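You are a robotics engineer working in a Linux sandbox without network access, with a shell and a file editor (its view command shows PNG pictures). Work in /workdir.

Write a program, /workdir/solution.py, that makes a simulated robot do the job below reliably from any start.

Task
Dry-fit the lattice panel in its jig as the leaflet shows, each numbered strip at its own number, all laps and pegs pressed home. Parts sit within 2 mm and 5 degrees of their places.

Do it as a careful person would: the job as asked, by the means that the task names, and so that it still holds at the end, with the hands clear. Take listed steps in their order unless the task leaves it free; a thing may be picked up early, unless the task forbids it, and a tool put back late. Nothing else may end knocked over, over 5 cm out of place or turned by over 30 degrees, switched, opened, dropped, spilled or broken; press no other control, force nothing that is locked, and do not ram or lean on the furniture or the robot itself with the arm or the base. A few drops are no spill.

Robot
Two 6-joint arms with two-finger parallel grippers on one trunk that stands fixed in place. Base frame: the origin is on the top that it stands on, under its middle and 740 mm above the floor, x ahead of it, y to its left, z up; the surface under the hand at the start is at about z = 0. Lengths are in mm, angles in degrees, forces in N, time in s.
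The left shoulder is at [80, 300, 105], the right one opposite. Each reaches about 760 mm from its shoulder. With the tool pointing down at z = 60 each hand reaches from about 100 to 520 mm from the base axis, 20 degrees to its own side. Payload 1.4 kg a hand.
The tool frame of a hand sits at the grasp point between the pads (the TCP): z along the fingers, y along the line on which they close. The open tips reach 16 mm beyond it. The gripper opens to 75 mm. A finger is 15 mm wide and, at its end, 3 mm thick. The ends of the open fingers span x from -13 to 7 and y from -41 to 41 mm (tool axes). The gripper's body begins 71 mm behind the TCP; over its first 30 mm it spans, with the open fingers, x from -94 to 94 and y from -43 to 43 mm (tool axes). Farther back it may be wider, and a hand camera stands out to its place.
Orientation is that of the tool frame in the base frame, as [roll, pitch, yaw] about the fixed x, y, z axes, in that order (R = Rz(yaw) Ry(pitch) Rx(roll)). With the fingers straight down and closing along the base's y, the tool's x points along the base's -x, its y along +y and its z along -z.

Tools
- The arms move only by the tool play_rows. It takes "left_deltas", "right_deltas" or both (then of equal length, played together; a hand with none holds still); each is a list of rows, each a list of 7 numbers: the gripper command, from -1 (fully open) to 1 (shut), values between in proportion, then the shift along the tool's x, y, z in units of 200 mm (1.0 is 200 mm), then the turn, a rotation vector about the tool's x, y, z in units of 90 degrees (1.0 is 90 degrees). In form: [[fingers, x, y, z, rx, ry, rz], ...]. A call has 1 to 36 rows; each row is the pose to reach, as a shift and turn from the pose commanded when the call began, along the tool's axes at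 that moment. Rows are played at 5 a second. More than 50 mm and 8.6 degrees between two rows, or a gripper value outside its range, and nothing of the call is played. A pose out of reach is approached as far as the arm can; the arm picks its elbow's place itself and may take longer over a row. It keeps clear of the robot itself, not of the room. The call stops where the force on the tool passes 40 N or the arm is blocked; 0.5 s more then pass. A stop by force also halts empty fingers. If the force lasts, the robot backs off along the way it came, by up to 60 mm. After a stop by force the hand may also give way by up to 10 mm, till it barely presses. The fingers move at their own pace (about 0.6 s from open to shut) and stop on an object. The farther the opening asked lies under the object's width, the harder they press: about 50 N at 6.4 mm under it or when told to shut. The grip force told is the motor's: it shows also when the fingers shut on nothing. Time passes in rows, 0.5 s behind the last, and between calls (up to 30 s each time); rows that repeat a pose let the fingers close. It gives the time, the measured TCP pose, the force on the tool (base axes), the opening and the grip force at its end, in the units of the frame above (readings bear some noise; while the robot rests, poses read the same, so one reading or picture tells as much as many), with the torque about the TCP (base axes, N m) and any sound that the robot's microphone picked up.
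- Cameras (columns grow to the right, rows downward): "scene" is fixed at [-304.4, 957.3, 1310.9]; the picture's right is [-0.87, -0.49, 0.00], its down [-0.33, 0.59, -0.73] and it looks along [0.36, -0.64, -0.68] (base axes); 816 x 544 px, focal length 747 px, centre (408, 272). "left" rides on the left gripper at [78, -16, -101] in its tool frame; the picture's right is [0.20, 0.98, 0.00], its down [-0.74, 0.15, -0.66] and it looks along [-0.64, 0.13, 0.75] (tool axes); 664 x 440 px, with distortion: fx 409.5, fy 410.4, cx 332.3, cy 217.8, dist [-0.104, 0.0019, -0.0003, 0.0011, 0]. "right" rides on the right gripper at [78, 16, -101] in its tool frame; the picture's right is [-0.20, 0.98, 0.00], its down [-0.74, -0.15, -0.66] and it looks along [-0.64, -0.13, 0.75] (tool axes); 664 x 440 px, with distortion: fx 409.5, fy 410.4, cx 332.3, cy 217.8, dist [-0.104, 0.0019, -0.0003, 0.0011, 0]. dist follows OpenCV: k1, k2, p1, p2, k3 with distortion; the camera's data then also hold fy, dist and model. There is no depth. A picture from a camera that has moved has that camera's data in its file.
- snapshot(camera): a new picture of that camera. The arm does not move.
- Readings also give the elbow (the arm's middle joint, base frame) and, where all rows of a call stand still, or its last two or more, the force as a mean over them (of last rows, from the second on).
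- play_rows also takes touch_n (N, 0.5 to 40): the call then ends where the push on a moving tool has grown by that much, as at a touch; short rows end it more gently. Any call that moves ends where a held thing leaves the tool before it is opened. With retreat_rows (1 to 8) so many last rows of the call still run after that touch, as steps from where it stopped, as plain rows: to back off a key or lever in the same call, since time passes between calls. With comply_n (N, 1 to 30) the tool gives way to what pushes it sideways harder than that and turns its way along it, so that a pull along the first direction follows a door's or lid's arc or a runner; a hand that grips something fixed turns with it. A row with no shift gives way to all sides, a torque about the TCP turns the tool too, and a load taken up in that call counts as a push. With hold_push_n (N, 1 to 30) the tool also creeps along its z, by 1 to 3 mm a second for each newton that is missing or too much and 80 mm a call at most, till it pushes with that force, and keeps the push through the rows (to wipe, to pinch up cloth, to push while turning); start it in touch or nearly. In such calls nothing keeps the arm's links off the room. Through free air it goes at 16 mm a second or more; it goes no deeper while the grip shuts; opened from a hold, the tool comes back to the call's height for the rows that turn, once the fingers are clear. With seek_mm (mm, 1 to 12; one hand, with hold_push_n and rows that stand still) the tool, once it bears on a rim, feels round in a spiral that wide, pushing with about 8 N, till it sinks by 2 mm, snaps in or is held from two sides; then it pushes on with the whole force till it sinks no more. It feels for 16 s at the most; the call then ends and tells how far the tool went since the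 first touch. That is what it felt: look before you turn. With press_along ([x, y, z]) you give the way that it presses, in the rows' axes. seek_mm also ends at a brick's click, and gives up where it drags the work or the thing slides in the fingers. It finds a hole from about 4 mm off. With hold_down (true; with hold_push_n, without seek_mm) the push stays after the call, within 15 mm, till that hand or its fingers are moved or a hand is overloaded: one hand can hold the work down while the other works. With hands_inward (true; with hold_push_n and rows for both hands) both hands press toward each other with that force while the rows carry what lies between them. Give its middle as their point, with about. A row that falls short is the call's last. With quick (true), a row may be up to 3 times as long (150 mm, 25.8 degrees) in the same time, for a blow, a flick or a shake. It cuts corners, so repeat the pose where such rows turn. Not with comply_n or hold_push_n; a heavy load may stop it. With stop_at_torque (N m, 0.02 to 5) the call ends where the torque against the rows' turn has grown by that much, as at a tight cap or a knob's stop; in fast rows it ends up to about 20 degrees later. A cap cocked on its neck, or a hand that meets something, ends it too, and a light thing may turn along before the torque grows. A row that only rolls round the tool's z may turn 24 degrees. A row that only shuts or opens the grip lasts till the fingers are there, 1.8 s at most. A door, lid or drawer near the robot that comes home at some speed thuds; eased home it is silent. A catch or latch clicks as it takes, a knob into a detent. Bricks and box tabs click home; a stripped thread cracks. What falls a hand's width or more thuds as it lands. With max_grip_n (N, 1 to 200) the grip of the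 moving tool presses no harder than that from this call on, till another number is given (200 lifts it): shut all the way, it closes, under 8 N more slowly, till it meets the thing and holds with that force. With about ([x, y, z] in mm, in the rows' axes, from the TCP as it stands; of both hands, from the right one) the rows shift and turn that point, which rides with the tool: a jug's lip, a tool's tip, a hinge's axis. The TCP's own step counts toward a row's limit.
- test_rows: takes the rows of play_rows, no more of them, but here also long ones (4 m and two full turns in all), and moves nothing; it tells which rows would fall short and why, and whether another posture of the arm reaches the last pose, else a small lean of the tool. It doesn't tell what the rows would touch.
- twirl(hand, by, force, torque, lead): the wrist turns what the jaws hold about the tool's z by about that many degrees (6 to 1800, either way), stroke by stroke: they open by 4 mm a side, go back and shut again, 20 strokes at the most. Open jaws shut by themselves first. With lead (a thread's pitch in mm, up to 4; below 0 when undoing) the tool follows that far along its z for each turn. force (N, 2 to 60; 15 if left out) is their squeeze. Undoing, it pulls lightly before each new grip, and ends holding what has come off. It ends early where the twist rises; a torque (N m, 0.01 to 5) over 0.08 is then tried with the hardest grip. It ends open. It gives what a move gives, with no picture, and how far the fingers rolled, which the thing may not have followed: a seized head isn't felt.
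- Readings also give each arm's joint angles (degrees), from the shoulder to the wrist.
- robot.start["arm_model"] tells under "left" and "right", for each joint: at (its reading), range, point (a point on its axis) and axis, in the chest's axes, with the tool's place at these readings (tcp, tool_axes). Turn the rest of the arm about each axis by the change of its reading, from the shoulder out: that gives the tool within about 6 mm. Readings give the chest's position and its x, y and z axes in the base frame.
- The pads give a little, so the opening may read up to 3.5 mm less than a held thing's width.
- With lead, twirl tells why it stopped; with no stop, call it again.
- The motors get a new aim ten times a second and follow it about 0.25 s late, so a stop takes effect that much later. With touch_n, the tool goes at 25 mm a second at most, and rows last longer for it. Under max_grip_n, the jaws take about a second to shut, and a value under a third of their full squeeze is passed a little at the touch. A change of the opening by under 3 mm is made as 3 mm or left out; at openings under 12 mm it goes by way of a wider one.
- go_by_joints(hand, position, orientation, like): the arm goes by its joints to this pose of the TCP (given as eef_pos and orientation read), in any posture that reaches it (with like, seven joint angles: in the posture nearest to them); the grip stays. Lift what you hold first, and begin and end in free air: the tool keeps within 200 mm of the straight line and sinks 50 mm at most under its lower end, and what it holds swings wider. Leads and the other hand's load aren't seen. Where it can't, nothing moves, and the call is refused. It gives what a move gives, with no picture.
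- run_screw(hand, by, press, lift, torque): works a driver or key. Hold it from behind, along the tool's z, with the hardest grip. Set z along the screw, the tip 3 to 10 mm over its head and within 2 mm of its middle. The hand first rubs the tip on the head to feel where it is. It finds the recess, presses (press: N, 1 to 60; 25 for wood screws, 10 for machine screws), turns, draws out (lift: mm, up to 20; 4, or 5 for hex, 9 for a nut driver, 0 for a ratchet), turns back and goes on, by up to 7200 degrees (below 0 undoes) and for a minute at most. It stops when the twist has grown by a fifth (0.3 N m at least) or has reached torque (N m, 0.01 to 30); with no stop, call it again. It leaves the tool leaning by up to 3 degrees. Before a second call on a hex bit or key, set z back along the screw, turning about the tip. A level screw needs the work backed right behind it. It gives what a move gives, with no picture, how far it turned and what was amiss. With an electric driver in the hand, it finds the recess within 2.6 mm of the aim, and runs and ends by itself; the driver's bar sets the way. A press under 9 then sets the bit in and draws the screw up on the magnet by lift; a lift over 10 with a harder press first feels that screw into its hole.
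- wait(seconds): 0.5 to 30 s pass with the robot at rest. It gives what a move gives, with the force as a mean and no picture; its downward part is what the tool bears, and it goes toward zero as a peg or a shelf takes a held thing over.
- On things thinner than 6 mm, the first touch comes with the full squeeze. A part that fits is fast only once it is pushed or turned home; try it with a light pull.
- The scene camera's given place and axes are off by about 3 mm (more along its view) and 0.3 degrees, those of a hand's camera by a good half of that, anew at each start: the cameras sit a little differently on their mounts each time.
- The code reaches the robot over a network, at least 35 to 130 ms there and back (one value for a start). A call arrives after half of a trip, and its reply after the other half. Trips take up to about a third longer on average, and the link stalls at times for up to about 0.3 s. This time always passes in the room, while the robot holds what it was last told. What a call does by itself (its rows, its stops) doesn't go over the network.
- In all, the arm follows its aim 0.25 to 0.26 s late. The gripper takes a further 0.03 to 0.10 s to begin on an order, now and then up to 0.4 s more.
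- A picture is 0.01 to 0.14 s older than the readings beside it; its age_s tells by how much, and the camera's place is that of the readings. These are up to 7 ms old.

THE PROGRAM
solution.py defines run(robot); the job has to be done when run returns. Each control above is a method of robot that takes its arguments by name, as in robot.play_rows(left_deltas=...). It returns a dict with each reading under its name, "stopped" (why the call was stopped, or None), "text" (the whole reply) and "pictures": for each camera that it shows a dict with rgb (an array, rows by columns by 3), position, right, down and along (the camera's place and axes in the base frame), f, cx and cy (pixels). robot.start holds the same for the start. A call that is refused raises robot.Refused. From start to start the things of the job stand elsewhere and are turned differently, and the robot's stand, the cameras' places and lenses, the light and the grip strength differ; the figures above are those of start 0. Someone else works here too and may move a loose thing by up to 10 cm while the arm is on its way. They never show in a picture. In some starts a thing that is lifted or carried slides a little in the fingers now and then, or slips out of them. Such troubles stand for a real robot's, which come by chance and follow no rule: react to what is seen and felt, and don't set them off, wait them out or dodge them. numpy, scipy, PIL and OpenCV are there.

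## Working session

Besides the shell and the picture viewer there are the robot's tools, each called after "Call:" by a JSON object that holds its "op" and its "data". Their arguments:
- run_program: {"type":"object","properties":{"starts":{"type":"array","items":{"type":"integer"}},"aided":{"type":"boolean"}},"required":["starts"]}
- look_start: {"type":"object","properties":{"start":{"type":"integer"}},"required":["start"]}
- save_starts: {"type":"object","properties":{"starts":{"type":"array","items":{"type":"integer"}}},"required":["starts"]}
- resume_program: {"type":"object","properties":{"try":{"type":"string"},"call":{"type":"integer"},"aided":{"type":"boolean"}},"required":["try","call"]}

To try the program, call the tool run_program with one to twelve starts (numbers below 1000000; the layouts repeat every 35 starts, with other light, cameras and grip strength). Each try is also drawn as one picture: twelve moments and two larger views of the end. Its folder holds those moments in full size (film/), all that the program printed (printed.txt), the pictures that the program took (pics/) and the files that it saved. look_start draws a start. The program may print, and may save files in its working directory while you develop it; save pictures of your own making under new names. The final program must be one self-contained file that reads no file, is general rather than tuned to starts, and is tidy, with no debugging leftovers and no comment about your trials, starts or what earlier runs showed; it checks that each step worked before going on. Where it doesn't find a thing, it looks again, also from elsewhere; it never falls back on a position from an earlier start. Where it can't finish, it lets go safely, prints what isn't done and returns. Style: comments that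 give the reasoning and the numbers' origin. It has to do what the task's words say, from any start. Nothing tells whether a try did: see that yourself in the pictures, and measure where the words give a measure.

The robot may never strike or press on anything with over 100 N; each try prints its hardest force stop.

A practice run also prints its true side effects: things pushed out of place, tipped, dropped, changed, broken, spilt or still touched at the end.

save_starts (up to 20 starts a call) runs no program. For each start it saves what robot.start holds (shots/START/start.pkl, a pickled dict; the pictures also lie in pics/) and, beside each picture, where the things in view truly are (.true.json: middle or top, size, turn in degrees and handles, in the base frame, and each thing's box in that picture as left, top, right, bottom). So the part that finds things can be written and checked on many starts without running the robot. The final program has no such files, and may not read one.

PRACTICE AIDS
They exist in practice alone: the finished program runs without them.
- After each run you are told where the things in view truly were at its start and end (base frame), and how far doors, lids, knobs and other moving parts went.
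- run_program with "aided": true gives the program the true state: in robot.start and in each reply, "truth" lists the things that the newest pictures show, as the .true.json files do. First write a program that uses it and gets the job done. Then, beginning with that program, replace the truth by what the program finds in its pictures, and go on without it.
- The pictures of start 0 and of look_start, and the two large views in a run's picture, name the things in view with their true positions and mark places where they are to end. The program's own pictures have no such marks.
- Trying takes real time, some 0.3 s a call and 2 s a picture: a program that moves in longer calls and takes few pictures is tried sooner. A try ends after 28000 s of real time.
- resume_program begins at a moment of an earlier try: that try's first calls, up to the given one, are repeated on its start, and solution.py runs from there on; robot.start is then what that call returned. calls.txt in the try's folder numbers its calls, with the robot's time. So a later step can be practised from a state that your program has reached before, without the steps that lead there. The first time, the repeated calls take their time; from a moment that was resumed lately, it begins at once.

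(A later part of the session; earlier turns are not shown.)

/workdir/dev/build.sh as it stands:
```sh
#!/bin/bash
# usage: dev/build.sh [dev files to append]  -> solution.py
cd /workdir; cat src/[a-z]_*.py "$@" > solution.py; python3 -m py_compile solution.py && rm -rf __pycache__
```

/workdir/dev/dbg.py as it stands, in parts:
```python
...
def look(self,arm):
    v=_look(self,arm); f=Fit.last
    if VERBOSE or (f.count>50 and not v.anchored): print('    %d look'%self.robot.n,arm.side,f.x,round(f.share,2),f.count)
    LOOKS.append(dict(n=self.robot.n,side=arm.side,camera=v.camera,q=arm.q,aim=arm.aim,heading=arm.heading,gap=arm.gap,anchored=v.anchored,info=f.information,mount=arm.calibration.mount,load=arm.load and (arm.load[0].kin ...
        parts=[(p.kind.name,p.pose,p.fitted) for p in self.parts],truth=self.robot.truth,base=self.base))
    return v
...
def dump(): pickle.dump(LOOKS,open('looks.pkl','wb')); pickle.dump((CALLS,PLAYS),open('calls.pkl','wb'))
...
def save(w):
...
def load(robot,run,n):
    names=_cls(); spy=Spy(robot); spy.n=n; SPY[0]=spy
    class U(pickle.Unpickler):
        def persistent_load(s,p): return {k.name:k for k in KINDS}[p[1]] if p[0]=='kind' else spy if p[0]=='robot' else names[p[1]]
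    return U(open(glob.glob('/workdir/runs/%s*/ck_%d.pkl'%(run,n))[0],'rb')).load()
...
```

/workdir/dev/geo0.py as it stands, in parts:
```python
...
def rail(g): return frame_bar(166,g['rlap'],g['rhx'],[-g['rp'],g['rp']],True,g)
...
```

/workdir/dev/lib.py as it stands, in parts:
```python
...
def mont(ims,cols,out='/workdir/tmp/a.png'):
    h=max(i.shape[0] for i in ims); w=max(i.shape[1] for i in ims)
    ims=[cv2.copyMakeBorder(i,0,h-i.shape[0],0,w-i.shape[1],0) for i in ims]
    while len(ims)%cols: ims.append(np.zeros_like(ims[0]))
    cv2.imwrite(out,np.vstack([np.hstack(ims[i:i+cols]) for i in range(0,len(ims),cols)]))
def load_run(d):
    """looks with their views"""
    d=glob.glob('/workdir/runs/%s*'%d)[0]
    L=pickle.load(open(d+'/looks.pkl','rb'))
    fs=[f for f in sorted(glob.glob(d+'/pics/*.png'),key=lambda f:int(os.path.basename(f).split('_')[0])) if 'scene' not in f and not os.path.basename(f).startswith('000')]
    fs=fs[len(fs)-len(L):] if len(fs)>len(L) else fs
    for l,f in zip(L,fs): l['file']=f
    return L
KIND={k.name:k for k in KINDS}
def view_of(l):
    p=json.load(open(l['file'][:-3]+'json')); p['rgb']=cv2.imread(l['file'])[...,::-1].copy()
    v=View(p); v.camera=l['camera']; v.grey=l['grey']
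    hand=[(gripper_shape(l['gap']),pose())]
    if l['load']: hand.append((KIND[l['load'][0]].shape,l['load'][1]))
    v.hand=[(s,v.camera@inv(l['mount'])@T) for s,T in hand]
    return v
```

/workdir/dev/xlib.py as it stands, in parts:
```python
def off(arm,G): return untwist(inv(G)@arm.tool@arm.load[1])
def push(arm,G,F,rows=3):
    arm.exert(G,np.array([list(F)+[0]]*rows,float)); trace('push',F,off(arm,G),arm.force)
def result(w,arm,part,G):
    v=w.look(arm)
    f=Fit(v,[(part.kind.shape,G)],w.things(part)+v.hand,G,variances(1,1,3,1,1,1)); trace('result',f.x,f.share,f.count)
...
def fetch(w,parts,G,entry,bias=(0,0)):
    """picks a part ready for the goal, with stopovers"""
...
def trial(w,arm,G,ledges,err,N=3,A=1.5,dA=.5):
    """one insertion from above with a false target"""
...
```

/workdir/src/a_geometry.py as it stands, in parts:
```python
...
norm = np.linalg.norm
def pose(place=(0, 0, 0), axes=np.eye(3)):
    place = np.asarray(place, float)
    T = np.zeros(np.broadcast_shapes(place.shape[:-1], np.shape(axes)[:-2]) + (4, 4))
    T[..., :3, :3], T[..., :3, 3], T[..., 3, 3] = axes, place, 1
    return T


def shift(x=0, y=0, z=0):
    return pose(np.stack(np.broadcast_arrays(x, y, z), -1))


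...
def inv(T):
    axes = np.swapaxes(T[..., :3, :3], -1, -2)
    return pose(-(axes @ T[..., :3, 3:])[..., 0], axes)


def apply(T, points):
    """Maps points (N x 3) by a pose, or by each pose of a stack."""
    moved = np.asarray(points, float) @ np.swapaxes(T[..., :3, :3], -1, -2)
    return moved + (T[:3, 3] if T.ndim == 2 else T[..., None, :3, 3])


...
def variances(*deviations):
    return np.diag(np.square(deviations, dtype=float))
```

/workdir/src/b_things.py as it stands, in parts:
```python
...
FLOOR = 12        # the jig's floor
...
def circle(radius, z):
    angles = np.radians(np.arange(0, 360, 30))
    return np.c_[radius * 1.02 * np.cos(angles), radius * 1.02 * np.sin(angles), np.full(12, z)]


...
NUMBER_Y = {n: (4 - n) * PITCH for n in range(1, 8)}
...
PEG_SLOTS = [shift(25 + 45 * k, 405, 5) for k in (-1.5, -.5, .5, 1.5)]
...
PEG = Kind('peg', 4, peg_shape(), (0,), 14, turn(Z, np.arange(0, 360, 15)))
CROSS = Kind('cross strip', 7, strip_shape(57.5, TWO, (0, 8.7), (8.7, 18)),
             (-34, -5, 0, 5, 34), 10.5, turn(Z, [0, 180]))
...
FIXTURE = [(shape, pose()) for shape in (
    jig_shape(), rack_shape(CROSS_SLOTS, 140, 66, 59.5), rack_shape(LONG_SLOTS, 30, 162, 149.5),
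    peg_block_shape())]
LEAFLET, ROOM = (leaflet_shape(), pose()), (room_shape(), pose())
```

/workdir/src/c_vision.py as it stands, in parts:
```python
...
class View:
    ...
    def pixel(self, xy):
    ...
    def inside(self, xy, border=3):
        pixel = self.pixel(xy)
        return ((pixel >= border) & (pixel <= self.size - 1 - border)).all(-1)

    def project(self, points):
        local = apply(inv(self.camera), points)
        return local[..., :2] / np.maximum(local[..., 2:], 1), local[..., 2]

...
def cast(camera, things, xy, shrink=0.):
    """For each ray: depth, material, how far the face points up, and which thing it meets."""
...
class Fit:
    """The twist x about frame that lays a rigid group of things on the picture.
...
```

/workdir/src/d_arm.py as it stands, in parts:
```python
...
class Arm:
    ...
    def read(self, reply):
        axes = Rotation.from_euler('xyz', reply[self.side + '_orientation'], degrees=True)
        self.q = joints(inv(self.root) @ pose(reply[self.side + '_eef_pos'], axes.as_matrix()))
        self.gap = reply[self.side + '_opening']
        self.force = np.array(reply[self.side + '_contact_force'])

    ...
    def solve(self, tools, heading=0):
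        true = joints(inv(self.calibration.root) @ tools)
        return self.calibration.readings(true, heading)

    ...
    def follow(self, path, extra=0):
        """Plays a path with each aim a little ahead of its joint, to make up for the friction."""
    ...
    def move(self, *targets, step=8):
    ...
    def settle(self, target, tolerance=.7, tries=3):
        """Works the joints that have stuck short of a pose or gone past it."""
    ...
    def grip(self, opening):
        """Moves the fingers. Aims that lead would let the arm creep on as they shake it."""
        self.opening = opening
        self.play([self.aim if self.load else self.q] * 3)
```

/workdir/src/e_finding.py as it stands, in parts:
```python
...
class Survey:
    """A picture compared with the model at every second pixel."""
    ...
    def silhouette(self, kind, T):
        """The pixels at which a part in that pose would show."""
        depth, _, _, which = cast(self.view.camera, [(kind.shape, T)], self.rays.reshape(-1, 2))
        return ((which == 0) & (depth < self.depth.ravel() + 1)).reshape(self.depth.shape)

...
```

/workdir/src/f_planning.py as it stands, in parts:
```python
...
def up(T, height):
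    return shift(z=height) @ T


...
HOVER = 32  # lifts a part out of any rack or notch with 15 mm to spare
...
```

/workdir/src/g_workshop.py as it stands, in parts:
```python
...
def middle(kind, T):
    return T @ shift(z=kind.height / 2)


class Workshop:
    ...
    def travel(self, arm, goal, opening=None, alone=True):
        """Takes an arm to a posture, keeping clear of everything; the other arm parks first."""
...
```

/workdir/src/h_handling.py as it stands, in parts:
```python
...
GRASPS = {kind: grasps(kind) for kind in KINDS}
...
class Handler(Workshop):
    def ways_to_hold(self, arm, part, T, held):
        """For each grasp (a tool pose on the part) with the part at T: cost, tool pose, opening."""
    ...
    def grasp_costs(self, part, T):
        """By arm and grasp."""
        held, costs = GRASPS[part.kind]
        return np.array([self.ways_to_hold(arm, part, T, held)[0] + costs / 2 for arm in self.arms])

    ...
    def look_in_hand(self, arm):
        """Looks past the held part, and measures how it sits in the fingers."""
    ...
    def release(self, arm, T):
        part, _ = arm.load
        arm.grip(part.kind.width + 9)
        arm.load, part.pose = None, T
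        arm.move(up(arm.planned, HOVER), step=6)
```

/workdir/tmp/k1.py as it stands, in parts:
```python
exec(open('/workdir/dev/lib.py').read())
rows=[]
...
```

```bash
cd /workdir && cut -c1-250 runs/019_start3/printed.txt | head -90
```

```text
plan 1.1 peg left [ -1.79   0.    37.71   0.   170.     0.  ] goal 0.6 s
    317 peg fit [ 0.04  0.06  0.11 -0.   -0.    0.02] 0.24 29 0.14
    317 refit [ 0.04  0.06  0.11 -0.   -0.    0.02]
    323 at grasp [ 0.06  0.39  0.17 -0.07  0.21  0.  ] [0.5 0.1 0.5]
    324 gripped [ 0.34  0.54  0.34 -0.06  0.31  0.1 ] 6.6 [ 0.   0.9 -0.3]
    325 lifted 6.6 [0.2 0.7 0. ]
    328 in hand [ 1.64 -0.36  0.37 -0.14  0.26  0.  ] 0.16 34
    329 settled [ 0.43 -0.15 18.77 -0.17  0.04 -0.31] [0.3 0.4 1.1]
ck 329
trial 20 [ 0.06 -0.07  0.  ] 0.4,-0.2,18.8 v-0.8,-1.0,15.8 ~-2.5,-1.2,16.0 ~2.9,-0.0,16.0 ~-0.8,1.0,13.7 ~-0.3,0.3,11.8 v0.0,0.6,6.5 ~-0.3,0.9,6.5 ~-0.3,-0.5,6.2 ~-0.8,0.6,5.5 ~-0.0,0.4,5.2 ~1.5,-0.1,4.7 v0.9,0.8,3.0 ~0.5,1.3,2.9 ~-0.2,-0.9,2.7 ~0.5,
    350 push (0, 0, -3) [-0.29  1.17  0.27  0.14  0.09 -0.  ] [ 0.1 -0.3  1.7]
    351 push (0, 0, -8) [-0.86  1.09 -0.49  0.18  0.21  0.01] [ 0.9 -1.   5.5]
    352 push (0, 0, -15) [-1.05  1.06 -0.82 -0.04  0.21 -0.02] [-0.5  0.  12.9]
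    353 push (0, 0, -22) [-1.29  0.45 -1.    0.1   0.17 -0.19] [ 1.  -1.3 18.5]
    354 push (0, 0, -3) [-0.25  0.39 -0.28  0.11 -0.05 -0.22] [0.1 0.5 3.2]
    356 out [-1.81  1.37 22.79 -0.14  0.42 -0.01] [-0.5 -0.8  0. ]
    357 in hand [-1.97  0.25 -0.4  -0.03 -0.28  0.  ] 0.05 21
trial 6 [0.65 0.47 0.  ] -0.9,0.7,18.3 v-0.6,0.1,10.5 v-0.2,0.1,3.9 v-0.2,-0.6,-0.2 [-0.03  0.21 -0.07]
    365 out [-1.64 -0.28 22.45 -0.14  0.2   0.11] [ 0.2 -0.3 -1.3]
    366 in hand [-2.65 -0.13 -0.45  0.   -0.36 -0.  ] 0.04 22
trial 9 [-1.16 -0.11 -0.  ] -2.3,-1.0,16.4 v-1.6,-0.6,9.9 v-1.5,-1.5,7.5 ~-1.7,-1.2,7.7 ~-1.6,-1.0,7.6 ~-0.0,-0.7,4.1 v-0.5,-0.2,-0.3 [-0.21  0.14  0.02]
    379 result [ 0.19 -0.82 -2.18  0.38  0.03 -0.04] 0.09 16
ck 379
plan 1.1 peg left [ -1.79   0.    37.71   0.   170.     0.  ] goal 0.4 s
    381 peg fit [-0.11  0.09  0.24  0.02  0.02 -0.06] 0.37 29 0.14
    381 refit [-0.11  0.1   0.24  0.02  0.02 -0.06]
    388 at grasp [ 0.79 -0.83 -0.15 -0.07 -0.31  0.23] [-0.3 -0.6  0.3]
    389 gripped [ 0.79 -0.83 -0.15 -0.07 -0.31  0.23] 6.8 [0.3 0.7 0.1]
    390 lifted 6.8 [ 0.2 -0.6 -0.7]
    393 in hand [ 3.05  0.72  0.37 -0.09  0.43  0.01] 0.09 29
    396 settled [-0.51  0.25 18.39  0.    0.28 -0.08] [-1.5  0.4 -0.6]
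ck 396
trial 18 [0.21 0.52 0.  ] -0.5,0.8,19.1 v1.5,0.9,16.4 ~1.4,0.9,16.5 ~-1.0,0.5,14.2 ~-1.0,0.5,13.6 ~-1.0,0.5,13.2 ~-0.6,0.6,12.9 ~1.2,-0.2,12.3 v0.8,0.6,10.5 ~0.4,1.0,10.6 ~0.7,0.2,10.7 ~0.0,1.7,10.3 ~-0.8,0.3,10.1 ~0.5,0.7,9.9 ~0.6,-0.6,10.1 ~0.8,1.0
    415 push (0, 0, -3) [-0.44  0.33  9.58 -0.15 -0.06  0.23] [-0.6 -0.8  1.6]
    416 push (0, 0, -8) [-1.02  0.43  8.88 -0.1   0.08  0.15] [ 0.2 -0.6  6.6]
    417 push (0, 0, -15) [-1.08  0.39  6.34 -0.23  0.32  0.15] [ 0.3 -0.7 11.8]
    418 push (0, 0, -22) [-1.08 -0.01  5.62 -0.26  0.36  0.15] [ 0.9 -0.1 18.8]
    419 push (0, 0, -3) [-0.38  0.04  6.37 -0.26  0.17  0.13] [-0.3  0.7  2.1]
    421 out [ 0.29  0.19 22.57 -0.21  0.09  0.13] [ 0.2  0.3 -1.5]
    422 in hand [-1.42  0.69 -0.31 -0.07 -0.23  0.01] 0.26 19
trial 14 [0.45 0.05 0.  ] 0.1,-0.5,16.8 v0.5,0.0,14.9 ~-0.4,-0.3,9.5 v-0.4,0.4,6.7 ~-0.4,0.4,6.7 ~0.8,0.2,6.9 ~-1.0,0.3,6.8 ~-0.2,-0.7,6.5 ~-0.3,1.5,6.2 ~0.4,-0.3,6.2 ~0.5,1.1,6.3 ~1.3,0.9,5.9 [-0.07  0.23 -0.05]
    438 out [ 0.07  0.24 21.44  0.05  0.21 -0.03] [-0.6 -0.3 -2.8]
    439 in hand [-0.25  0.4  -0.21 -0.04 -0.05  0.01] 0.11 22
trial 14 [-0.5 -0.1  0. ] -0.8,-1.2,17.8 v-0.9,-0.2,11.1 v-0.6,-0.7,8.1 ~-1.6,-0.5,8.1 ~-0.5,0.6,5.8 ~-0.1,0.3,5.9 ~-0.4,-0.4,5.7 ~0.3,-0.6,5.7 ~-0.3,0.7,5.5 ~0.0,0.1,5.5 ~-0.1,0.7,5.7 ~0.3,0.6,5.4 [-0.03 -0.09  0.01]
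    457 result [ 0.49  0.47  5.31 -0.46  0.18  0.01] 0.17 31
ck 457
plan 1.7 peg left [ -3.16   0.    37.92   0.   160.     0.  ] goal 0.3 s
    459 peg fit [ 0.34  0.09 -0.18 -0.01  0.    0.27] 0.44 32 0.15
    459 refit [ 0.34  0.09 -0.18 -0.01  0.    0.27]
    463 at grasp [-0.32 -0.35  1.08 -0.05  0.22 -0.12] [1.  0.7 0.4]
    464 gripped [-0.42 -0.35  0.8   0.05  0.13 -0.12] 6.6 [-1.3  0.4  0. ]
    465 lifted 6.6 [-0.1 -0.5 -1. ]
    468 in hand [ 2.04  0.41  0.26  0.03  0.21 -0.  ] 0.08 35
    471 settled [-1.81  0.18 16.05 -0.06  0.42  0.09] [-0.1 -0.3 -0.8]
ck 471
trial 16 [-0.33 -0.06  0.  ] 0.6,1.3,19.1 v-0.1,0.2,14.4 ~-0.6,0.7,13.9 ~-0.1,-0.7,12.6 v0.1,0.9,11.6 ~0.4,0.1,11.9 ~-0.3,0.6,11.6 ~0.0,0.9,11.4 ~-0.6,0.7,11.7 ~-0.8,0.2,11.7 ~-0.5,0.5,11.3 ~-0.1,-0.3,9.8 ~-1.2,-0.6,9.9 ~-0.4,0.5,9.8 [-0.19  0.35  0.
    488 push (0, 0, -3) [-0.15  0.96 10.02 -0.19  0.29  0.05] [-1.2  0.   2. ]
    489 push (0, 0, -8) [-0.48  0.72  9.33 -0.13  0.46  0.09] [-0.4 -0.7  7.2]
    490 push (0, 0, -15) [-1.73  1.3   4.29 -0.22  0.85 -0.01] [ 0.4  0.9 11.9]
    491 push (0, 0, -22) [-4.31  1.55 -3.48 -0.33  1.74  0.03] [-0.2 -0.8 16.4]
    492 push (0, 0, -3) [-1.84  1.31 -0.87 -0.36  1.1   0.06] [-0.8  0.7 -1.8]
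    494 out [-2.65  0.99 15.97 -0.32  1.24  0.09] [ 0.5  0.4 -0.6]
    495 look left [ 0.81 -0.09 -0.34 -0.1   0.22 -0.  ] 0.34 367
    495 in hand [ 0.37  0.18  0.03 -0.04  0.05  0.01] 0.04 23
trial 8 [0.67 0.39 0.  ] 1.7,0.6,17.4 v-1.7,0.7,7.7 v-1.0,0.7,6.0 ~-1.1,1.0,6.1 ~-0.4,-0.7,0.7 v-0.5,1.0,-0.4 [-0.28  0.3   0.04]
    505 out [-3.39  1.13 18.23 -0.37  0.72  0.05] [-0.3 -0.5 -0.5]
    506 look left [ 1.08 -0.26 -0.35 -0.17  0.19 -0.08] 0.33 375
    506 in hand [ 0.97  0.22  0.12 -0.01  0.11  0.  ] 0.05 26
trial 7 [0.9  0.66 0.  ] -0.1,1.4,18.0 v-0.4,0.7,11.7 v0.1,0.5,5.8 ~-0.8,0.6,-0.6 v-0.5,1.7,-0.8 [-0.07  0.46 -0.01]
    517 result [ 0.26 -0.51 -0.34 -0.58 -0.07  0.1 ] 0.12 24
ck 517
plan 2.9 peg left [ -4.18   0.    37.61   0.   150.     0.  ] goal 0.2 s
    519 peg fit [ 0.32  0.11 -0.17  0.02  0.01  0.61] 0.61 35 0.16
    519 refit [ 0.32  0.12 -0.17  0.02  0.01  0.61]
    523 at grasp [ 0.34  1.09  1.15 -0.1   0.28 -0.4 ] [ 0.6  0.9 -0.1]
    524 gripped [ 0.47  1.41  1.32 -0.01  0.29 -0.39] 6.6 [-0.5 -0.8  1.4]
    525 lifted 6.6 [-0.2  0.2  0.1]
    528 in hand [ 1.67 -0.44  0.53 -0.03  0.21 -0.01] 0.26 30
    531 settled [ 0.45  0.86 18.8  -0.2  -0.22 -0.01] [-0.6 -0.1 -0.6]
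ck 531
trial 15 [-0.64  0.2  -0.  ] -0.6,1.0,18.2 v-1.0,1.4,14.6 ~-1.1,-0.3,14.4 ~-1.3,-0.0,11.6 v-0.3,0.8,10.8 ~-1.4,0.9,10.6 ~0.0,0.1,10.2 ~-0.4,-1.2,9.9 ~-1.2,1.8,9.2 ~-0.8,-0.2,8.7 ~-0.4,0.5,8.3 ~-0.7,0.6,8.6 ~0.8,-0.9,8.2 [-0.29 -0.15 -0.29]
    547 push (0, 0, -3) [ 0.4   0.42  8.18 -0.27 -0.26 -0.19] [ 1.9 -0.6  4.1]
    548 push (0, 0, -8) [-0.14 -0.56  6.85 -0.33  0.03 -0.25] [ 0.6 -0.8  7.9]
    549 push (0, 0, -15) [-3.93 -1.73 -3.34 -0.57  1.09 -0.23] [ 1.2 -2.2 12.2]
    550 push (0, 0, -22) [-6.92 -1.87 -6.78 -0.7   1.67 -0.23] [ 0.9 -1.1 19.2]
    551 push (0, 0, -3) [-2.44  0.   -1.02 -0.64  0.45 -0.14] [-0.9 -0.1 -0.5]
    553 out [-2.44  0.24 19.1  -0.55  0.49  0.  ] [-0.6  1.4 -1.5]
    554 in hand [-0.35  0.27 -0.06 -0.1  -0.02  0.04] 0.04 37
trial 7 [-0.22 -0.58 -0.  ] -1.1,0.0,16.3 v-1.1,-0.1,9.2 v-0.2,0.7,7.7 ~-1.7,-1.3,0.1 v-1.3,-0.5,-0.1 [-0.3   0.1  -0.08]
    563 out [-1.1  -0.32 18.59 -0.35  0.35 -0.08] [-1.   0.7 -1.2]
```

View /workdir/runs/019_start3/film.png

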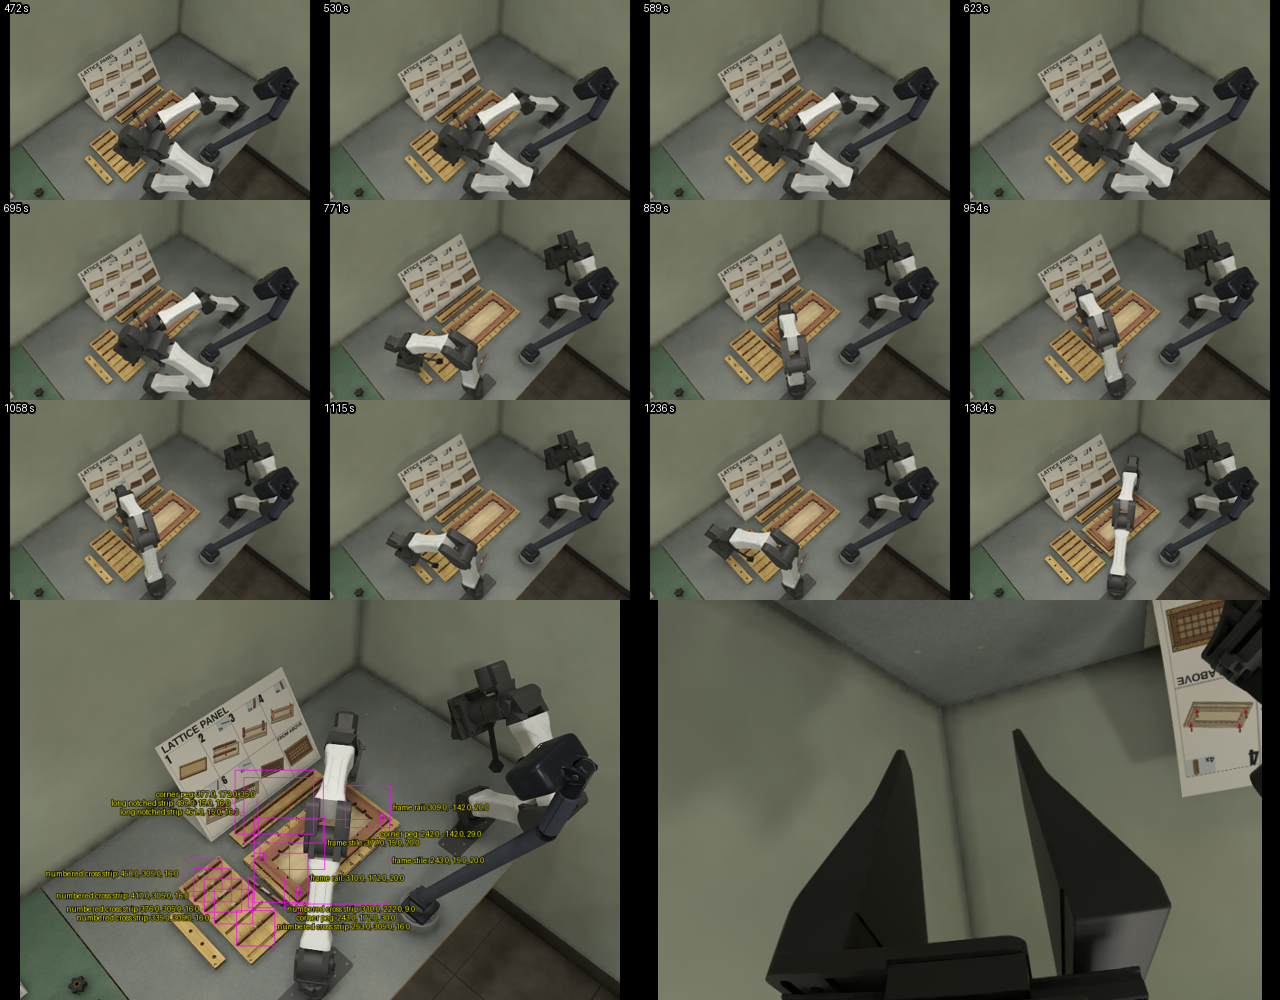

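```bash
cd /workdir && cat > tmp/v1.py <<'E'
exec(open('/workdir/dev/lib.py').read())
L=load_run('019'); ims=[]
for l in L:
    if not l['load']: continue
    v=view_of(l); T=v.hand[1][1]
    im=cv2.resize(v.rgb[...,::-1].astype('u1'),None,fx=5,fy=5,interpolation=cv2.INTER_CUBIC)
    im=(255*(im/255.)**.7).astype('u1')
    for z in (1.5,33.5):
        for p in v.pixel(v.project(apply(T,circle(4,z)))[0]): cv2.circle(im,tuple(((p+.5)*5).astype(int)),2,(0,255,0),-1)
    c=((v.pixel(v.project(apply(T,[(0,0,17)]))[0])[0])*5).astype(int)
    im=im[c[1]-230:c[1]+230,c[0]-150:c[0]+150]; im=cv2.rotate(im,cv2.ROTATE_180); cv2.putText(im,str(l['n']),(4,20),0,.7,(0,255,255),2); ims.append(im)
mont(ims,6)
E
OMP_NUM_THREADS=1 python3 tmp/v1.py
```

```text
(no output)
```

View /workdir/tmp/a.png

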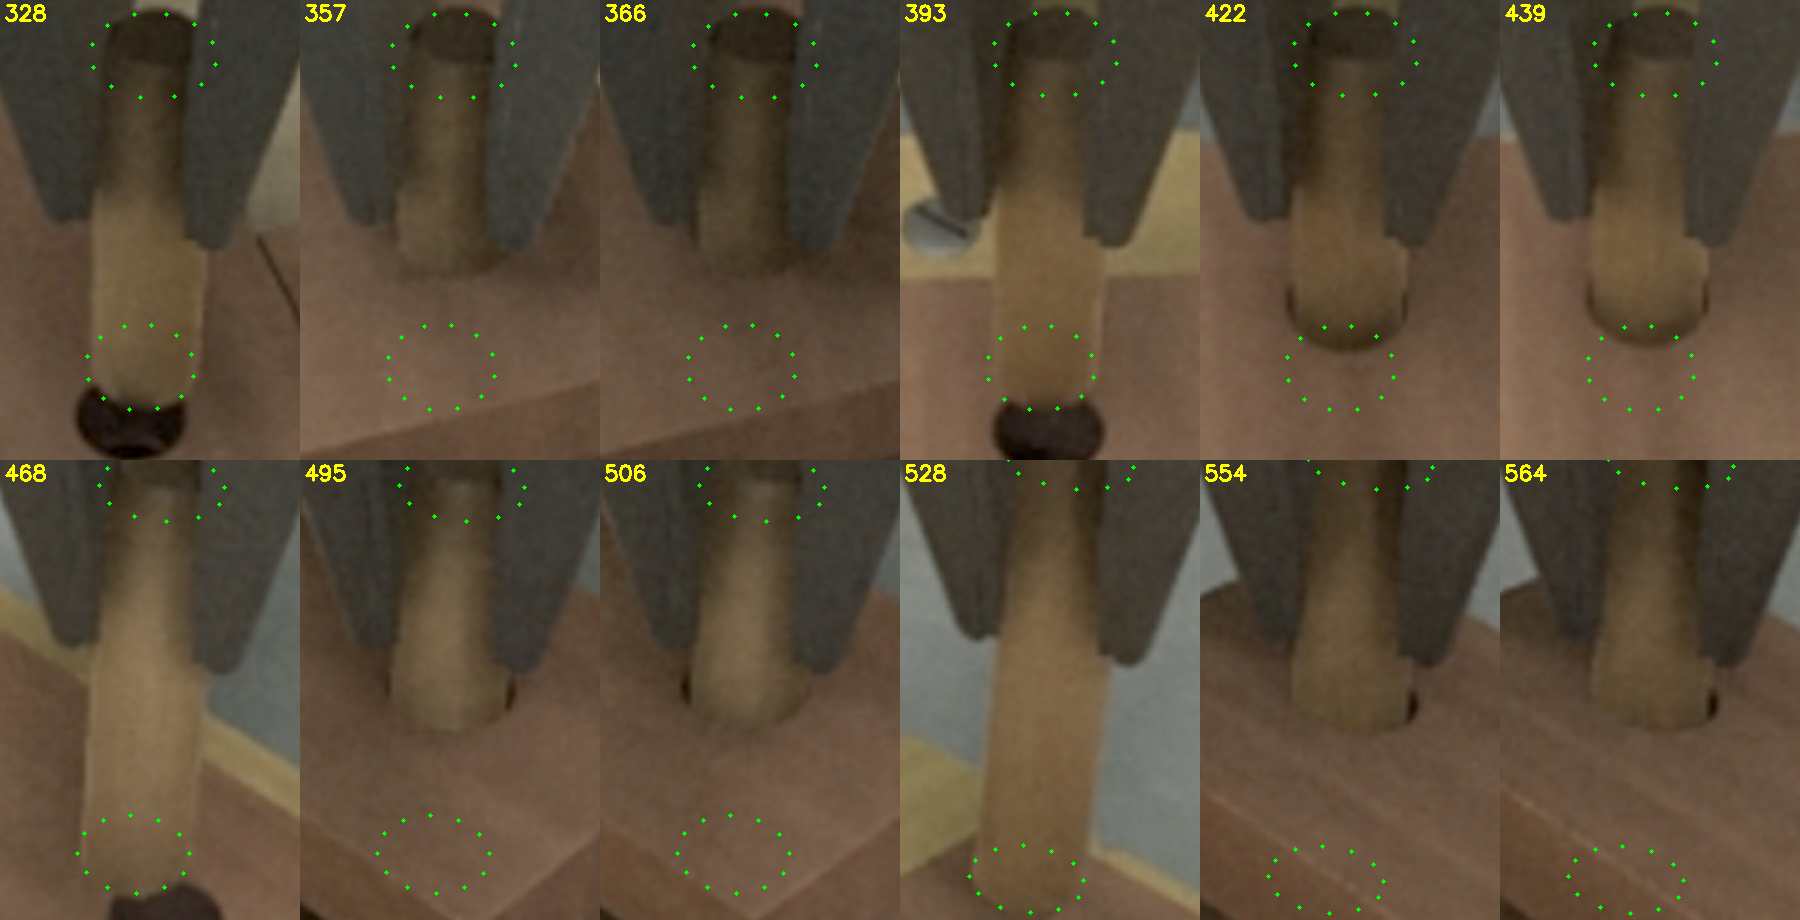

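```bash
cd /workdir
cat >> dev/xlib.py <<'E'
def regrip(w,part):
    c=w.grasp_costs(part,part.pose); a,g=np.unravel_index(c.argmin(),c.shape); arm=w.arms[a]
    _,(tool,),(opening,)=w.ways_to_hold(arm,part,part.pose,GRASPS[part.kind][0][[g]])
    w.travel(arm,arm.solve(up(tool,HOVER)),opening); w.look(arm)
    arm.move(up(tool,20)); arm.settle(up(tool,20),1); arm.move(tool,step=4); arm.settle(tool,1,2); arm.grip(0)
    arm.load=part,inv(arm.tool)@part.pose; part.pose=None
    return arm
E
cat > dev/x2.py <<'E'
def run(robot):
    w=load(robot,'019',579); rng=np.random.default_rng(0)
    try:
        p,=[p for p in w.parts if p.kind is PEG and norm(p.pose[:2,3]-(67,157))<3]
        G=p.pose; p.pose=up(G,5.5); arm=regrip(w,p)
        for F in (3,15,20,3,25,3,30,3):
            arm.plan=arm.solve(G@shift(z=max(off(arm,G)[2],0))@inv(arm.load[1])); push(arm,G,(0,0,-F),4)
        arm.follow(np.array([arm.plan])); w.release(arm,G)
        for n,y in NUMBER_Y.items():
            G=shift(0,y,FLOOR); parts=[p for p in w.parts if p.kind is CROSS and p.number==n]
            if not parts: print('no number',n); continue
            p,arm,G,tool=fetch(w,parts,G,16)
            for k in range(2):
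                o=trial(w,arm,G,(16,),rng.normal(0,1,6)*(.5,.5,0,0,0,.2)*k)
                arm.plan=arm.solve(G@shift(z=max(o[2],0))@inv(arm.load[1]))
                if k==0 and n<3:
                    for F in (3,8,15,3): push(arm,G,(0,0,-F))
                if k<1:
                    arm.follow(np.array([arm.plan]))
                    arm.move(up(arm.planned,24-o[2]),step=3); w.look_in_hand(arm)
            push(arm,G,(0,0,-12)); arm.follow(np.array([arm.plan]))
            w.release(arm,G); p.fitted=True; result(w,arm,p,G)
            save(w); print('ck',w.robot.n)
    except Exception: traceback.print_exc()
    dump()
E
dev/build.sh dev/dbg.py dev/xlib.py dev/x2.py
```

```text
(no output)
```

Call:
{"op": "resume_program", "data": {"try": "019_start3", "call": 579}}

```text
start 3: the program ran to its end; ended at 1757 s after 218 calls; force stops 0; side effects: none; picture: runs/020_start3/film.png
truly, at the start (base frame, mm): frame stile middle [321.0, -219.0, 8.0], turned -5.0 degrees; frame rail middle [352.0, -410.0, 8.0], turned 60.0 degrees; frame stile middle [346.0, -291.0, 8.0], turned -2.0 degrees; frame rail middle [513.0, -419.0, 8.0], turned -45.0 degrees; numbered cross strip middle [147.0, 181.0, 9.0], turned -69.0 degrees; numbered cross strip middle [253.0, 305.0, 16.0], turned -90.0 degrees; numbered cross strip middle [310.0, 222.0, 9.0], turned 6.0 degrees; numbered cross strip middle [335.0, 305.0, 16.0], turned -90.0 degrees; numbered cross strip middle [376.0, 305.0, 16.0], turned -90.0 degrees; numbered cross strip middle [417.0, 305.0, 16.0], turned -90.0 degrees; numbered cross strip middle [458.0, 305.0, 16.0], turned -90.0 degrees; long notched strip middle [461.0, 15.0, 16.0], turned -90.0 degrees; long notched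 strip middle [499.0, 15.0, 16.0], turned -90.0 degrees; corner peg middle [267.0, 420.0, 23.0], turned -90.0 degrees; corner peg middle [312.0, 420.0, 23.0], turned -90.0 degrees; corner peg middle [357.0, 420.0, 23.0], turned -90.0 degrees
truly, at the end (base frame, mm): frame stile middle [243.0, 15.0, 20.0], turned -90.0 degrees; frame rail middle [310.0, 172.0, 20.0], turned -180.0 degrees; frame stile middle [377.0, 15.0, 20.0], turned 90.0 degrees; frame rail middle [310.0, -142.0, 20.0], turned 0.0 degrees; numbered cross strip middle [310.0, 15.0, 21.0], turned 180.0 degrees; numbered cross strip middle [253.0, 305.0, 16.0], turned -90.0 degrees; numbered cross strip middle [310.0, -57.0, 21.0], turned 0.0 degrees; numbered cross strip middle [310.0, 51.0, 21.0], turned 0.0 degrees; numbered cross strip middle [310.0, -93.0, 21.0], turned -180.0 degrees; numbered cross strip middle [310.0, 87.0, 21.0], turned 0.0 degrees; numbered cross strip middle [458.0, 305.0, 16.0], turned -90.0 degrees; long notched strip middle [461.0, 15.0, 16.0], turned -90.0 degrees; long notched strip middle [499.0, 15.0, 16.0], turned -90.0 degrees; corner peg middle [377.0, 172.0, 30.0], turned -136.0 degrees; corner peg middle [243.0, 172.0, 30.0], turned -150.0 degrees; corner peg middle [243.0, -142.0, 30.0], turned -165.0 degrees

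    687 settled [ 0.21 -0.34 17.29 -0.18 -0.08 -0.13] [0.5 0.5 0.4]
ck 687
trial 7 [0. 0. 0.] 0.4,-0.2,18.4 v0.3,-0.6,13.0 ~-0.8,-0.4,7.5 v-0.3,0.1,0.9 ~-0.2,0.2,0.5 [-0.06 -0.04  0.06]
    697 in hand [ 0.1   0.16  0.42  0.19 -0.31 -0.08] 0.41 25
trial 7 [-0.5  -0.1   0.07] -0.2,-0.5,18.9 v-0.8,-0.0,15.8 ~-2.3,-0.5,15.2 ~-2.4,-0.5,14.9 ~-3.2,1.0,14.8 ~-0.5,-1.5,10.0 v-0.1,-0.4,0.6 [ 0.22  0.21 -0.02]
    705 push (0, 0, -12) [-1.17 -1.53 -1.73 -0.07  0.54  0.01] [ 0.3  0.5 10.7]
    709 result [ 0.03  0.05 -0.67 -0.07  0.3   0.09] 0.58 38
ck 709
no number 5
plan 3.3 cross strip left [ -2.1    0.    24.21   0.   170.     0.  ] goal 0.1 s
    712 refit [-0.35  0.02 -0.7   0.03  0.05 -0.14]
    719 at grasp [ 1.49  0.74  1.11 -0.09  0.17 -0.02] [-1.1  1.  -0.3]
    720 gripped [ 1.24  1.22  1.16 -0.11  0.27 -0.12] 5.0 [-1.   0.4  0.4]
    721 lifted 5.0 [ 0.6  0.  -0.8]
    724 in hand [-0.69  0.14  0.82  0.2  -0.21  0.07] 0.78 57
    727 settled [-0.73 -0.83 17.72 -0.32 -0.01  0.03] [-1.2  1.1 -0.2]
ck 727
trial 5 [-0. -0.  0.] -0.8,-0.5,17.5 v-0.7,-0.2,7.7 v-0.5,-0.4,-1.4 [0.26 0.24 0.05]
    735 in hand [-0.16  0.01  0.33  0.15 -0.31  0.04] 0.79 57
trial 11 [0.67 0.39 0.39] 1.1,-0.5,18.0 v0.1,0.8,12.6 v-0.7,0.9,8.4 ~-0.7,-0.1,2.6 ~-0.6,1.2,1.7 ~-1.7,-0.0,1.4 ~-1.4,0.3,1.3 ~-0.9,0.4,0.8 ~-1.8,-0.0,0.7 [-0.03  0.88  0.59]
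    747 push (0, 0, -12) [-2.17 -1.34 -3.38 -0.6   0.63  0.36] [-0.4  2.   9.7]
    751 result [-0.6  -0.36 -1.94  0.74  0.1   0.18] 0.64 56
ck 751
plan 2.2 cross strip left [ -7.1    0.    24.21   0.   170.     0.  ] goal 0.1 s
    753 refit [-0.72 -0.39  0.65 -0.44  0.01  0.01]
    760 at grasp [ 0.09  0.55  2.08 -0.26  0.03 -0.16] [2.6 1.  0.2]
    761 gripped [-0.42  0.07  2.66 -0.08  0.04 -0.27] 5.0 [0.4 0.1 0.5]
    762 lifted 5.0 [ 0.4  0.3 -1.2]
    765 in hand [-1.51 -0.1   0.76  0.16 -0.92  0.15] 0.68 53
    768 settled [-1.26  0.28 17.87  0.06  0.34 -0.02] [ 1.6 -2.1 -0.1]
ck 768
trial 4 [0. 0. 0.] 0.1,0.5,18.4 v0.2,0.0,12.4 v0.1,-0.6,0.5 [ 0.11 -0.01 -0.02]
    775 in hand [-0.3   0.06  1.02  0.08 -0.49  0.03] 0.71 53
trial 17 [-0.64  0.2  -0.13] -1.2,1.0,18.4 v-0.6,-0.9,15.1 ~-2.8,0.5,12.9 ~-3.6,0.3,12.5 v-3.6,0.4,12.8 ~-2.5,1.3,12.1 ~-1.0,1.1,12.4 ~-2.8,-1.4,12.2 ~-3.4,1.0,11.1 ~-3.8,0.7,11.1 ~0.2,-0.4,10.3 ~2.5,0.6,4.4 ~2.7,0.5,1.9 ~1.1,-1.2,1.3 ~3.4,0.7,0.5 [-0.15 -0.67  0.24]
    793 push (0, 0, -12) [ 2.29  0.27 -2.42  0.24 -0.49  0.19] [ 0.8 -0.7 12.2]
    797 result [ 0.89  0.14 -0.58 -0.72 -0.48  0.16] 0.54 50
ck 797
```

```bash
cd /workdir; cut -c1-250 runs/020_start3/printed.txt | head -62; ls runs/020_start3
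```

```text
    590 push (0, 0, -3) [-0.16  0.28  5.42 -0.11  0.   -0.02] [-0.2 -0.9  3.2]
    591 push (0, 0, -15) [-0.85 -0.08 -0.51 -0.38  0.62 -0.01] [ 0.   0.1 10.7]
    592 push (0, 0, -20) [-1.39  0.07 -0.98 -0.38  0.43 -0.02] [ 0.3 -0.7 20. ]
    593 push (0, 0, -3) [-0.46  0.29  0.22 -0.73  0.03 -0.  ] [-1.3 -0.5  2.9]
    594 push (0, 0, -25) [-1.63 -0.34 -1.62 -0.74  0.47 -0.07] [ 0.   0.4 23.4]
    595 push (0, 0, -3) [-0.74 -0.25 -0.19 -0.76  0.11 -0.  ] [-1.1 -0.3  2.7]
    596 push (0, 0, -30) [-4.04 -0.63 -4.56 -0.93  0.82  0.03] [ 0.1 -1.1 26.9]
    597 push (0, 0, -3) [-0.86  0.29 -0.26 -0.67 -0.07 -0.  ] [-0.2  0.4  2.5]
no number 1
plan 1.2 cross strip left [ -0.25   0.    23.5    0.   180.     0.  ] goal 0.2 s
    602 refit [0.41 0.11 0.11 0.15 0.03 0.04]
    607 at grasp [ 0.91  0.11  0.08  0.06  0.02 -0.21] [-0.3  0.1  0.9]
    608 gripped [ 1.41  0.11 -0.02  0.07  0.02 -0.21] 5.0 [-0.1  0.3  0. ]
    609 lifted 5.0 [-0.5  0.2 -0.9]
    612 in hand [ 0.01 -0.08  0.67  0.1  -0.49  0.29] 0.71 57
    615 settled [ 0.3  -0.62 15.75 -0.18 -0.42  0.06] [-0.2  0.4 -0.2]
ck 615
trial 6 [ 0. -0.  0.] 0.5,-0.3,17.6 v-0.3,0.1,12.9 ~-2.0,-0.6,7.5 v-1.4,-1.1,-0.3 [-0.22 -0.03  0.09]
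    622 push (0, 0, -3) [-1.57 -1.18 -0.26 -0.2  -0.04  0.09] [-1.5  0.8  1.2]
    623 push (0, 0, -8) [-1.62 -1.47 -1.31 -0.24  0.02 -0.  ] [0.4 0.3 8.6]
    624 push (0, 0, -15) [-1.55 -1.34 -2.11 -0.34  0.02  0.  ] [ 0.8 -1.1 15. ]
    625 push (0, 0, -3) [-0.79 -0.35 -1.03 -0.15 -0.08 -0.09] [-0.8  0.6  3.4]
    628 in hand [ 0.09  0.01  0.13  0.13 -0.63  0.07] 0.68 57
trial 6 [0.65 0.47 0.01] 0.9,-0.6,17.8 v-0.4,-0.2,13.9 ~-0.7,0.5,8.5 v-0.4,-0.4,-0.8 [ 0.05  0.05 -0.08]
    635 push (0, 0, -12) [-0.74 -0.84 -1.96 -0.25  0.16 -0.09] [-0.7 -0.1 11.4]
    639 result [ 0.15 -0.02 -1.62  0.57  0.19 -0.05] 0.69 49
ck 639
plan 1.2 cross strip left [ -5.25   0.    23.5    0.   180.     0.  ] goal 0.2 s
    641 refit [ 0.43  0.09  0.4   0.12  0.02 -0.  ]
    645 at grasp [ 1.88  0.43  1.02 -0.04 -0.02 -0.4 ] [ 1.6 -0.6  0.2]
    646 gripped [ 2.28  0.72  1.11 -0.14 -0.02 -0.4 ] 5.0 [1.1 0.5 0.5]
    647 lifted 5.0 [ 0.2  0.9 -0.7]
    650 in hand [-0.08 -0.09  0.49  0.18 -0.59  0.07] 0.63 50
    653 settled [-1.28  0.14 19.14  0.08 -0.06  0.09] [-0.3  0.9 -0.6]
ck 653
trial 5 [-0. -0. -0.] -1.3,0.0,18.7 v0.1,-0.1,10.2 v0.4,0.4,0.6 [ 0.06 -0.09 -0.01]
    661 in hand [ 0.01 -0.03  0.33  0.04 -0.2   0.05] 0.61 51
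trial 5 [0.21 0.52 0.07] 0.2,0.9,19.4 v-0.3,0.1,11.9 v-0.3,-0.2,0.3 [0.06 0.06 0.12]
    667 push (0, 0, -12) [-1.07 -1.15 -1.15 -0.12  0.16  0.21] [-0.7  0.1  9.7]
    671 result [ 0.49  0.13  0.05  0.11  0.84 -0.16] 0.59 51
ck 671
plan 2.5 cross strip right [-37.8    0.    24.42   0.   160.     0.  ] goal 0.2 s
    674 refit [-0.23  0.86  0.46  0.01 -0.06 -0.02]
    679 at grasp [1.41 0.48 0.9  0.05 0.14 0.2 ] [-0.4 -2.9 -0.4]
    680 gripped [ 1.33  0.84  1.12 -0.15  0.13  0.2 ] 5.0 [ 0.4 -0.4  0.5]
    681 lifted 5.0 [ 0.7  1.2 -0.4]
    684 in hand [-0.6  -0.27  0.09  0.09 -0.17 -0.03] 0.41 25
    687 settled [ 0.21 -0.34 17.29 -0.18 -0.08 -0.13] [0.5 0.5 0.4]
ck 687
trial 7 [0. 0. 0.] 0.4,-0.2,18.4 v0.3,-0.6,13.0 ~-0.8,-0.4,7.5 v-0.3,0.1,0.9 ~-0.2,0.2,0.5 [-0.06 -0.04  0.06]
    697 in hand [ 0.1   0.16  0.42  0.19 -0.31 -0.08] 0.41 25
trial 7 [-0.5  -0.1   0.07] -0.2,-0.5,18.9 v-0.8,-0.0,15.8 ~-2.3,-0.5,15.2 ~-2.4,-0.5,14.9 ~-3.2,1.0,14.8 ~-0.5,-1.5,10.0 v-0.1,-0.4,0.6 [ 0.22  0.21 -0.02]
    705 push (0, 0, -12) [-1.17 -1.53 -1.73 -0.07  0.54  0.01] [ 0.3  0.5 10.7]
    709 result [ 0.03  0.05 -0.67 -0.07  0.3   0.09] 0.58 38
ck 709
no number 5
plan 3.3 cross strip left [ -2.1    0.    24.21   0.   170.     0.  ] goal 0.1 s
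    712 refit [-0.35  0.02 -0.7   0.03  0.05 -0.14]
    719 at grasp [ 1.49  0.74  1.11 -0.09  0.17 -0.02] [-1.1  1.  -0.3]
    720 gripped [ 1.24  1.22  1.16 -0.11  0.27 -0.12] 5.0 [-1.   0.4  0.4]
    721 lifted 5.0 [ 0.6  0.  -0.8]
    724 in hand [-0.69  0.14  0.82  0.2  -0.21  0.07] 0.78 57
calls.pkl
calls.txt
ck_615.pkl
ck_639.pkl
ck_653.pkl
ck_671.pkl
ck_687.pkl
ck_709.pkl
ck_727.pkl
ck_751.pkl
ck_768.pkl
ck_797.pkl
film
film.png
looks.pkl
pics
printed.txt
solution.py
```

View /workdir/runs/020_start3/film.png

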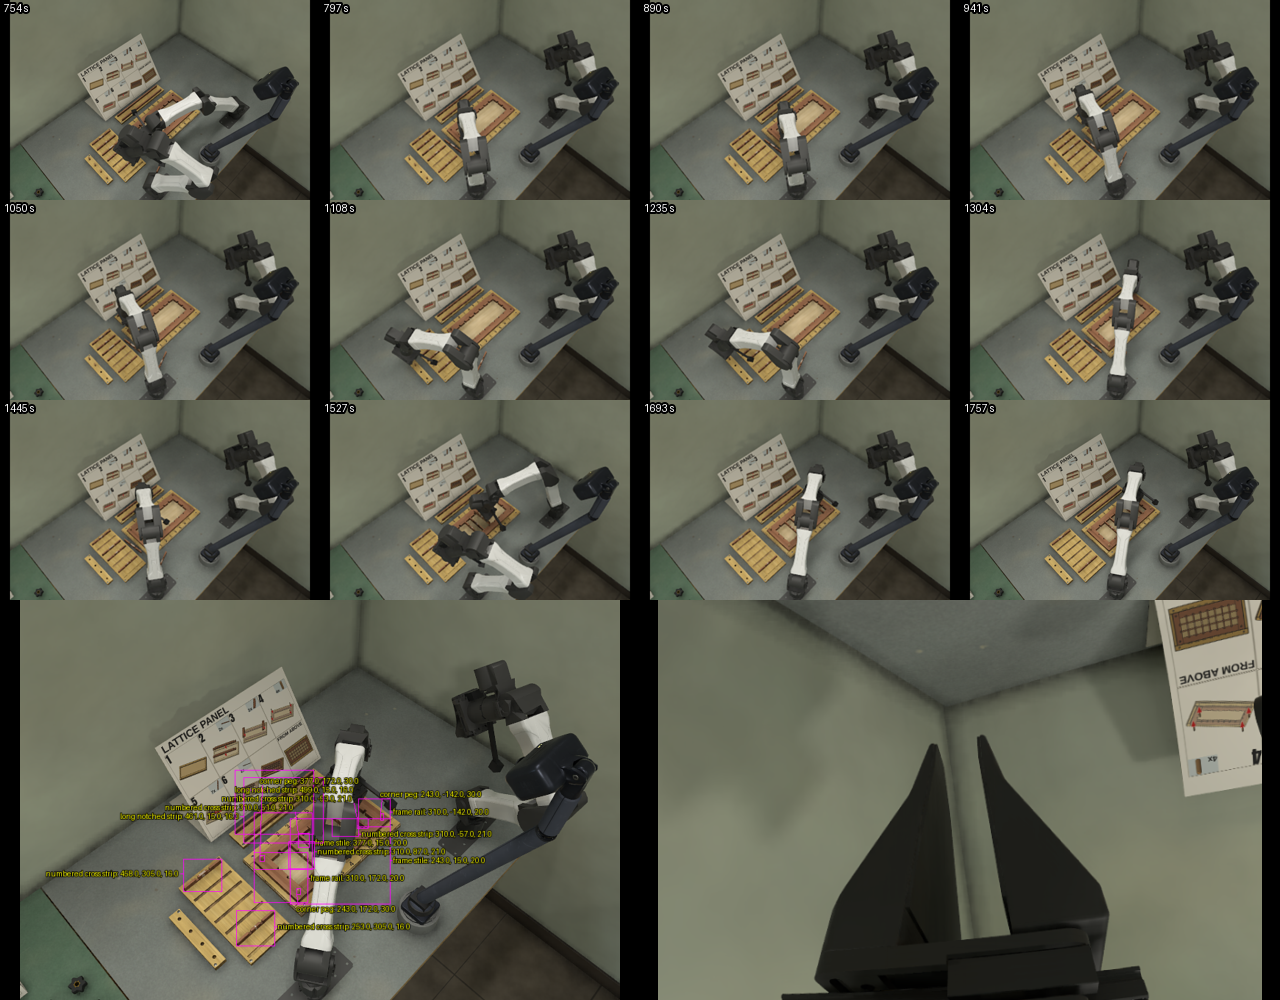

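```bash
cd /workdir
cat > tmp/v2.py <<'E'
exec(open('/workdir/dev/lib.py').read())
for run,present in (('010',lambda n,k:True),('020',lambda n,k:False),('009',lambda n,k:True),('008',lambda n,k:True),('019',None)):
  try: L=load_run(run)
  except Exception as e: print(run,e); continue
  for l in L:
    if not l['anchored']: continue
    try: v=view_of(l)
    except Exception as e: continue
    things=FIXTURE+[LEAFLET]+[(KIND[k].shape,T) for k,T,f in l['parts'] if T is not None and k!='peg']
    sv=None
    for k,slot in enumerate(PEG_SLOTS):
        pts=apply(slot,[(0,0,12),(0,0,35)]); xy,d=v.project(pts)
        if not v.inside(xy,12).all() or (cast(v.camera,v.hand,xy)[0]<d).any() or d[0]>450: continue
        sv=sv or Survey(v,things)
        f=Fit(v,[(PEG.shape,slot)],sv.things,middle(PEG,slot),variances(.4,.4,.4,.3,.3,.3))
        sil=sv.silhouette(PEG,slot); m=sil.astype('u1')
        rim=(cv2.dilate(m,np.ones((9,9)))>cv2.dilate(m,np.ones((5,5))))
        pres=present(l['n'],k) if present else any(kk=='peg' and T is not None and norm(T[:3,3]-slot[:3,3])<5 for kk,T,_ in l['parts'])
        print(run,l['n'],k,pres,'d %d'%d[0],'share %.2f n %d'%(f.share,f.count),'red %.3f rim %.3f'%(np.median(sv.red[sil]),np.median(sv.red[rim])),sil.sum())
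E
OMP_NUM_THREADS=1 python3 tmp/v2.py
```

```text
010 9 0 True d 233 share 0.43 n 18 red 0.070 rim -0.014 95
010 12 3 True d 263 share 0.70 n 27 red 0.084 rim -0.023 87
010 14 3 True d 250 share 0.72 n 32 red 0.100 rim -0.028 119
010 16 2 True d 393 share 0.84 n 33 red 0.146 rim 0.040 50
010 16 3 True d 422 share 0.82 n 37 red 0.150 rim 0.024 45
010 72 0 True d 342 share 0.80 n 38 red 0.134 rim 0.038 66
010 72 1 True d 360 share 0.76 n 25 red 0.140 rim 0.035 59
020 674 1 False d 356 share 0.05 n 30 red 0.015 rim 0.016 66
020 674 2 False d 348 share 0.05 n 24 red 0.011 rim 0.012 69
020 712 2 False d 233 share 0.01 n 31 red -0.001 rim 0.004 157
020 712 3 False d 266 share 0.05 n 36 red -0.005 rim 0.002 121
020 753 2 False d 254 share 0.06 n 35 red -0.003 rim 0.003 127
009 9 0 True d 233 share 0.43 n 18 red 0.070 rim -0.014 95
009 12 3 True d 263 share 0.70 n 27 red 0.084 rim -0.023 92
009 14 3 True d 251 share 0.71 n 32 red 0.096 rim -0.027 119
009 39 0 True d 387 share 0.80 n 40 red 0.142 rim 0.045 50
009 39 1 True d 381 share 0.80 n 34 red 0.140 rim 0.052 53
008 [Errno 2] No such file or directory: '/workdir/runs/008_start2/looks.pkl'
019 317 0 True d 142 share 0.57 n 21 red 0.140 rim 0.045 308
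019 317 1 True d 168 share 0.24 n 29 red 0.142 rim 0.053 243
019 381 0 True d 168 share 0.36 n 29 red 0.143 rim 0.050 233
019 459 2 True d 158 share 0.43 n 30 red 0.146 rim 0.052 300
019 519 3 True d 150 share 0.61 n 34 red 0.160 rim 0.047 353
```

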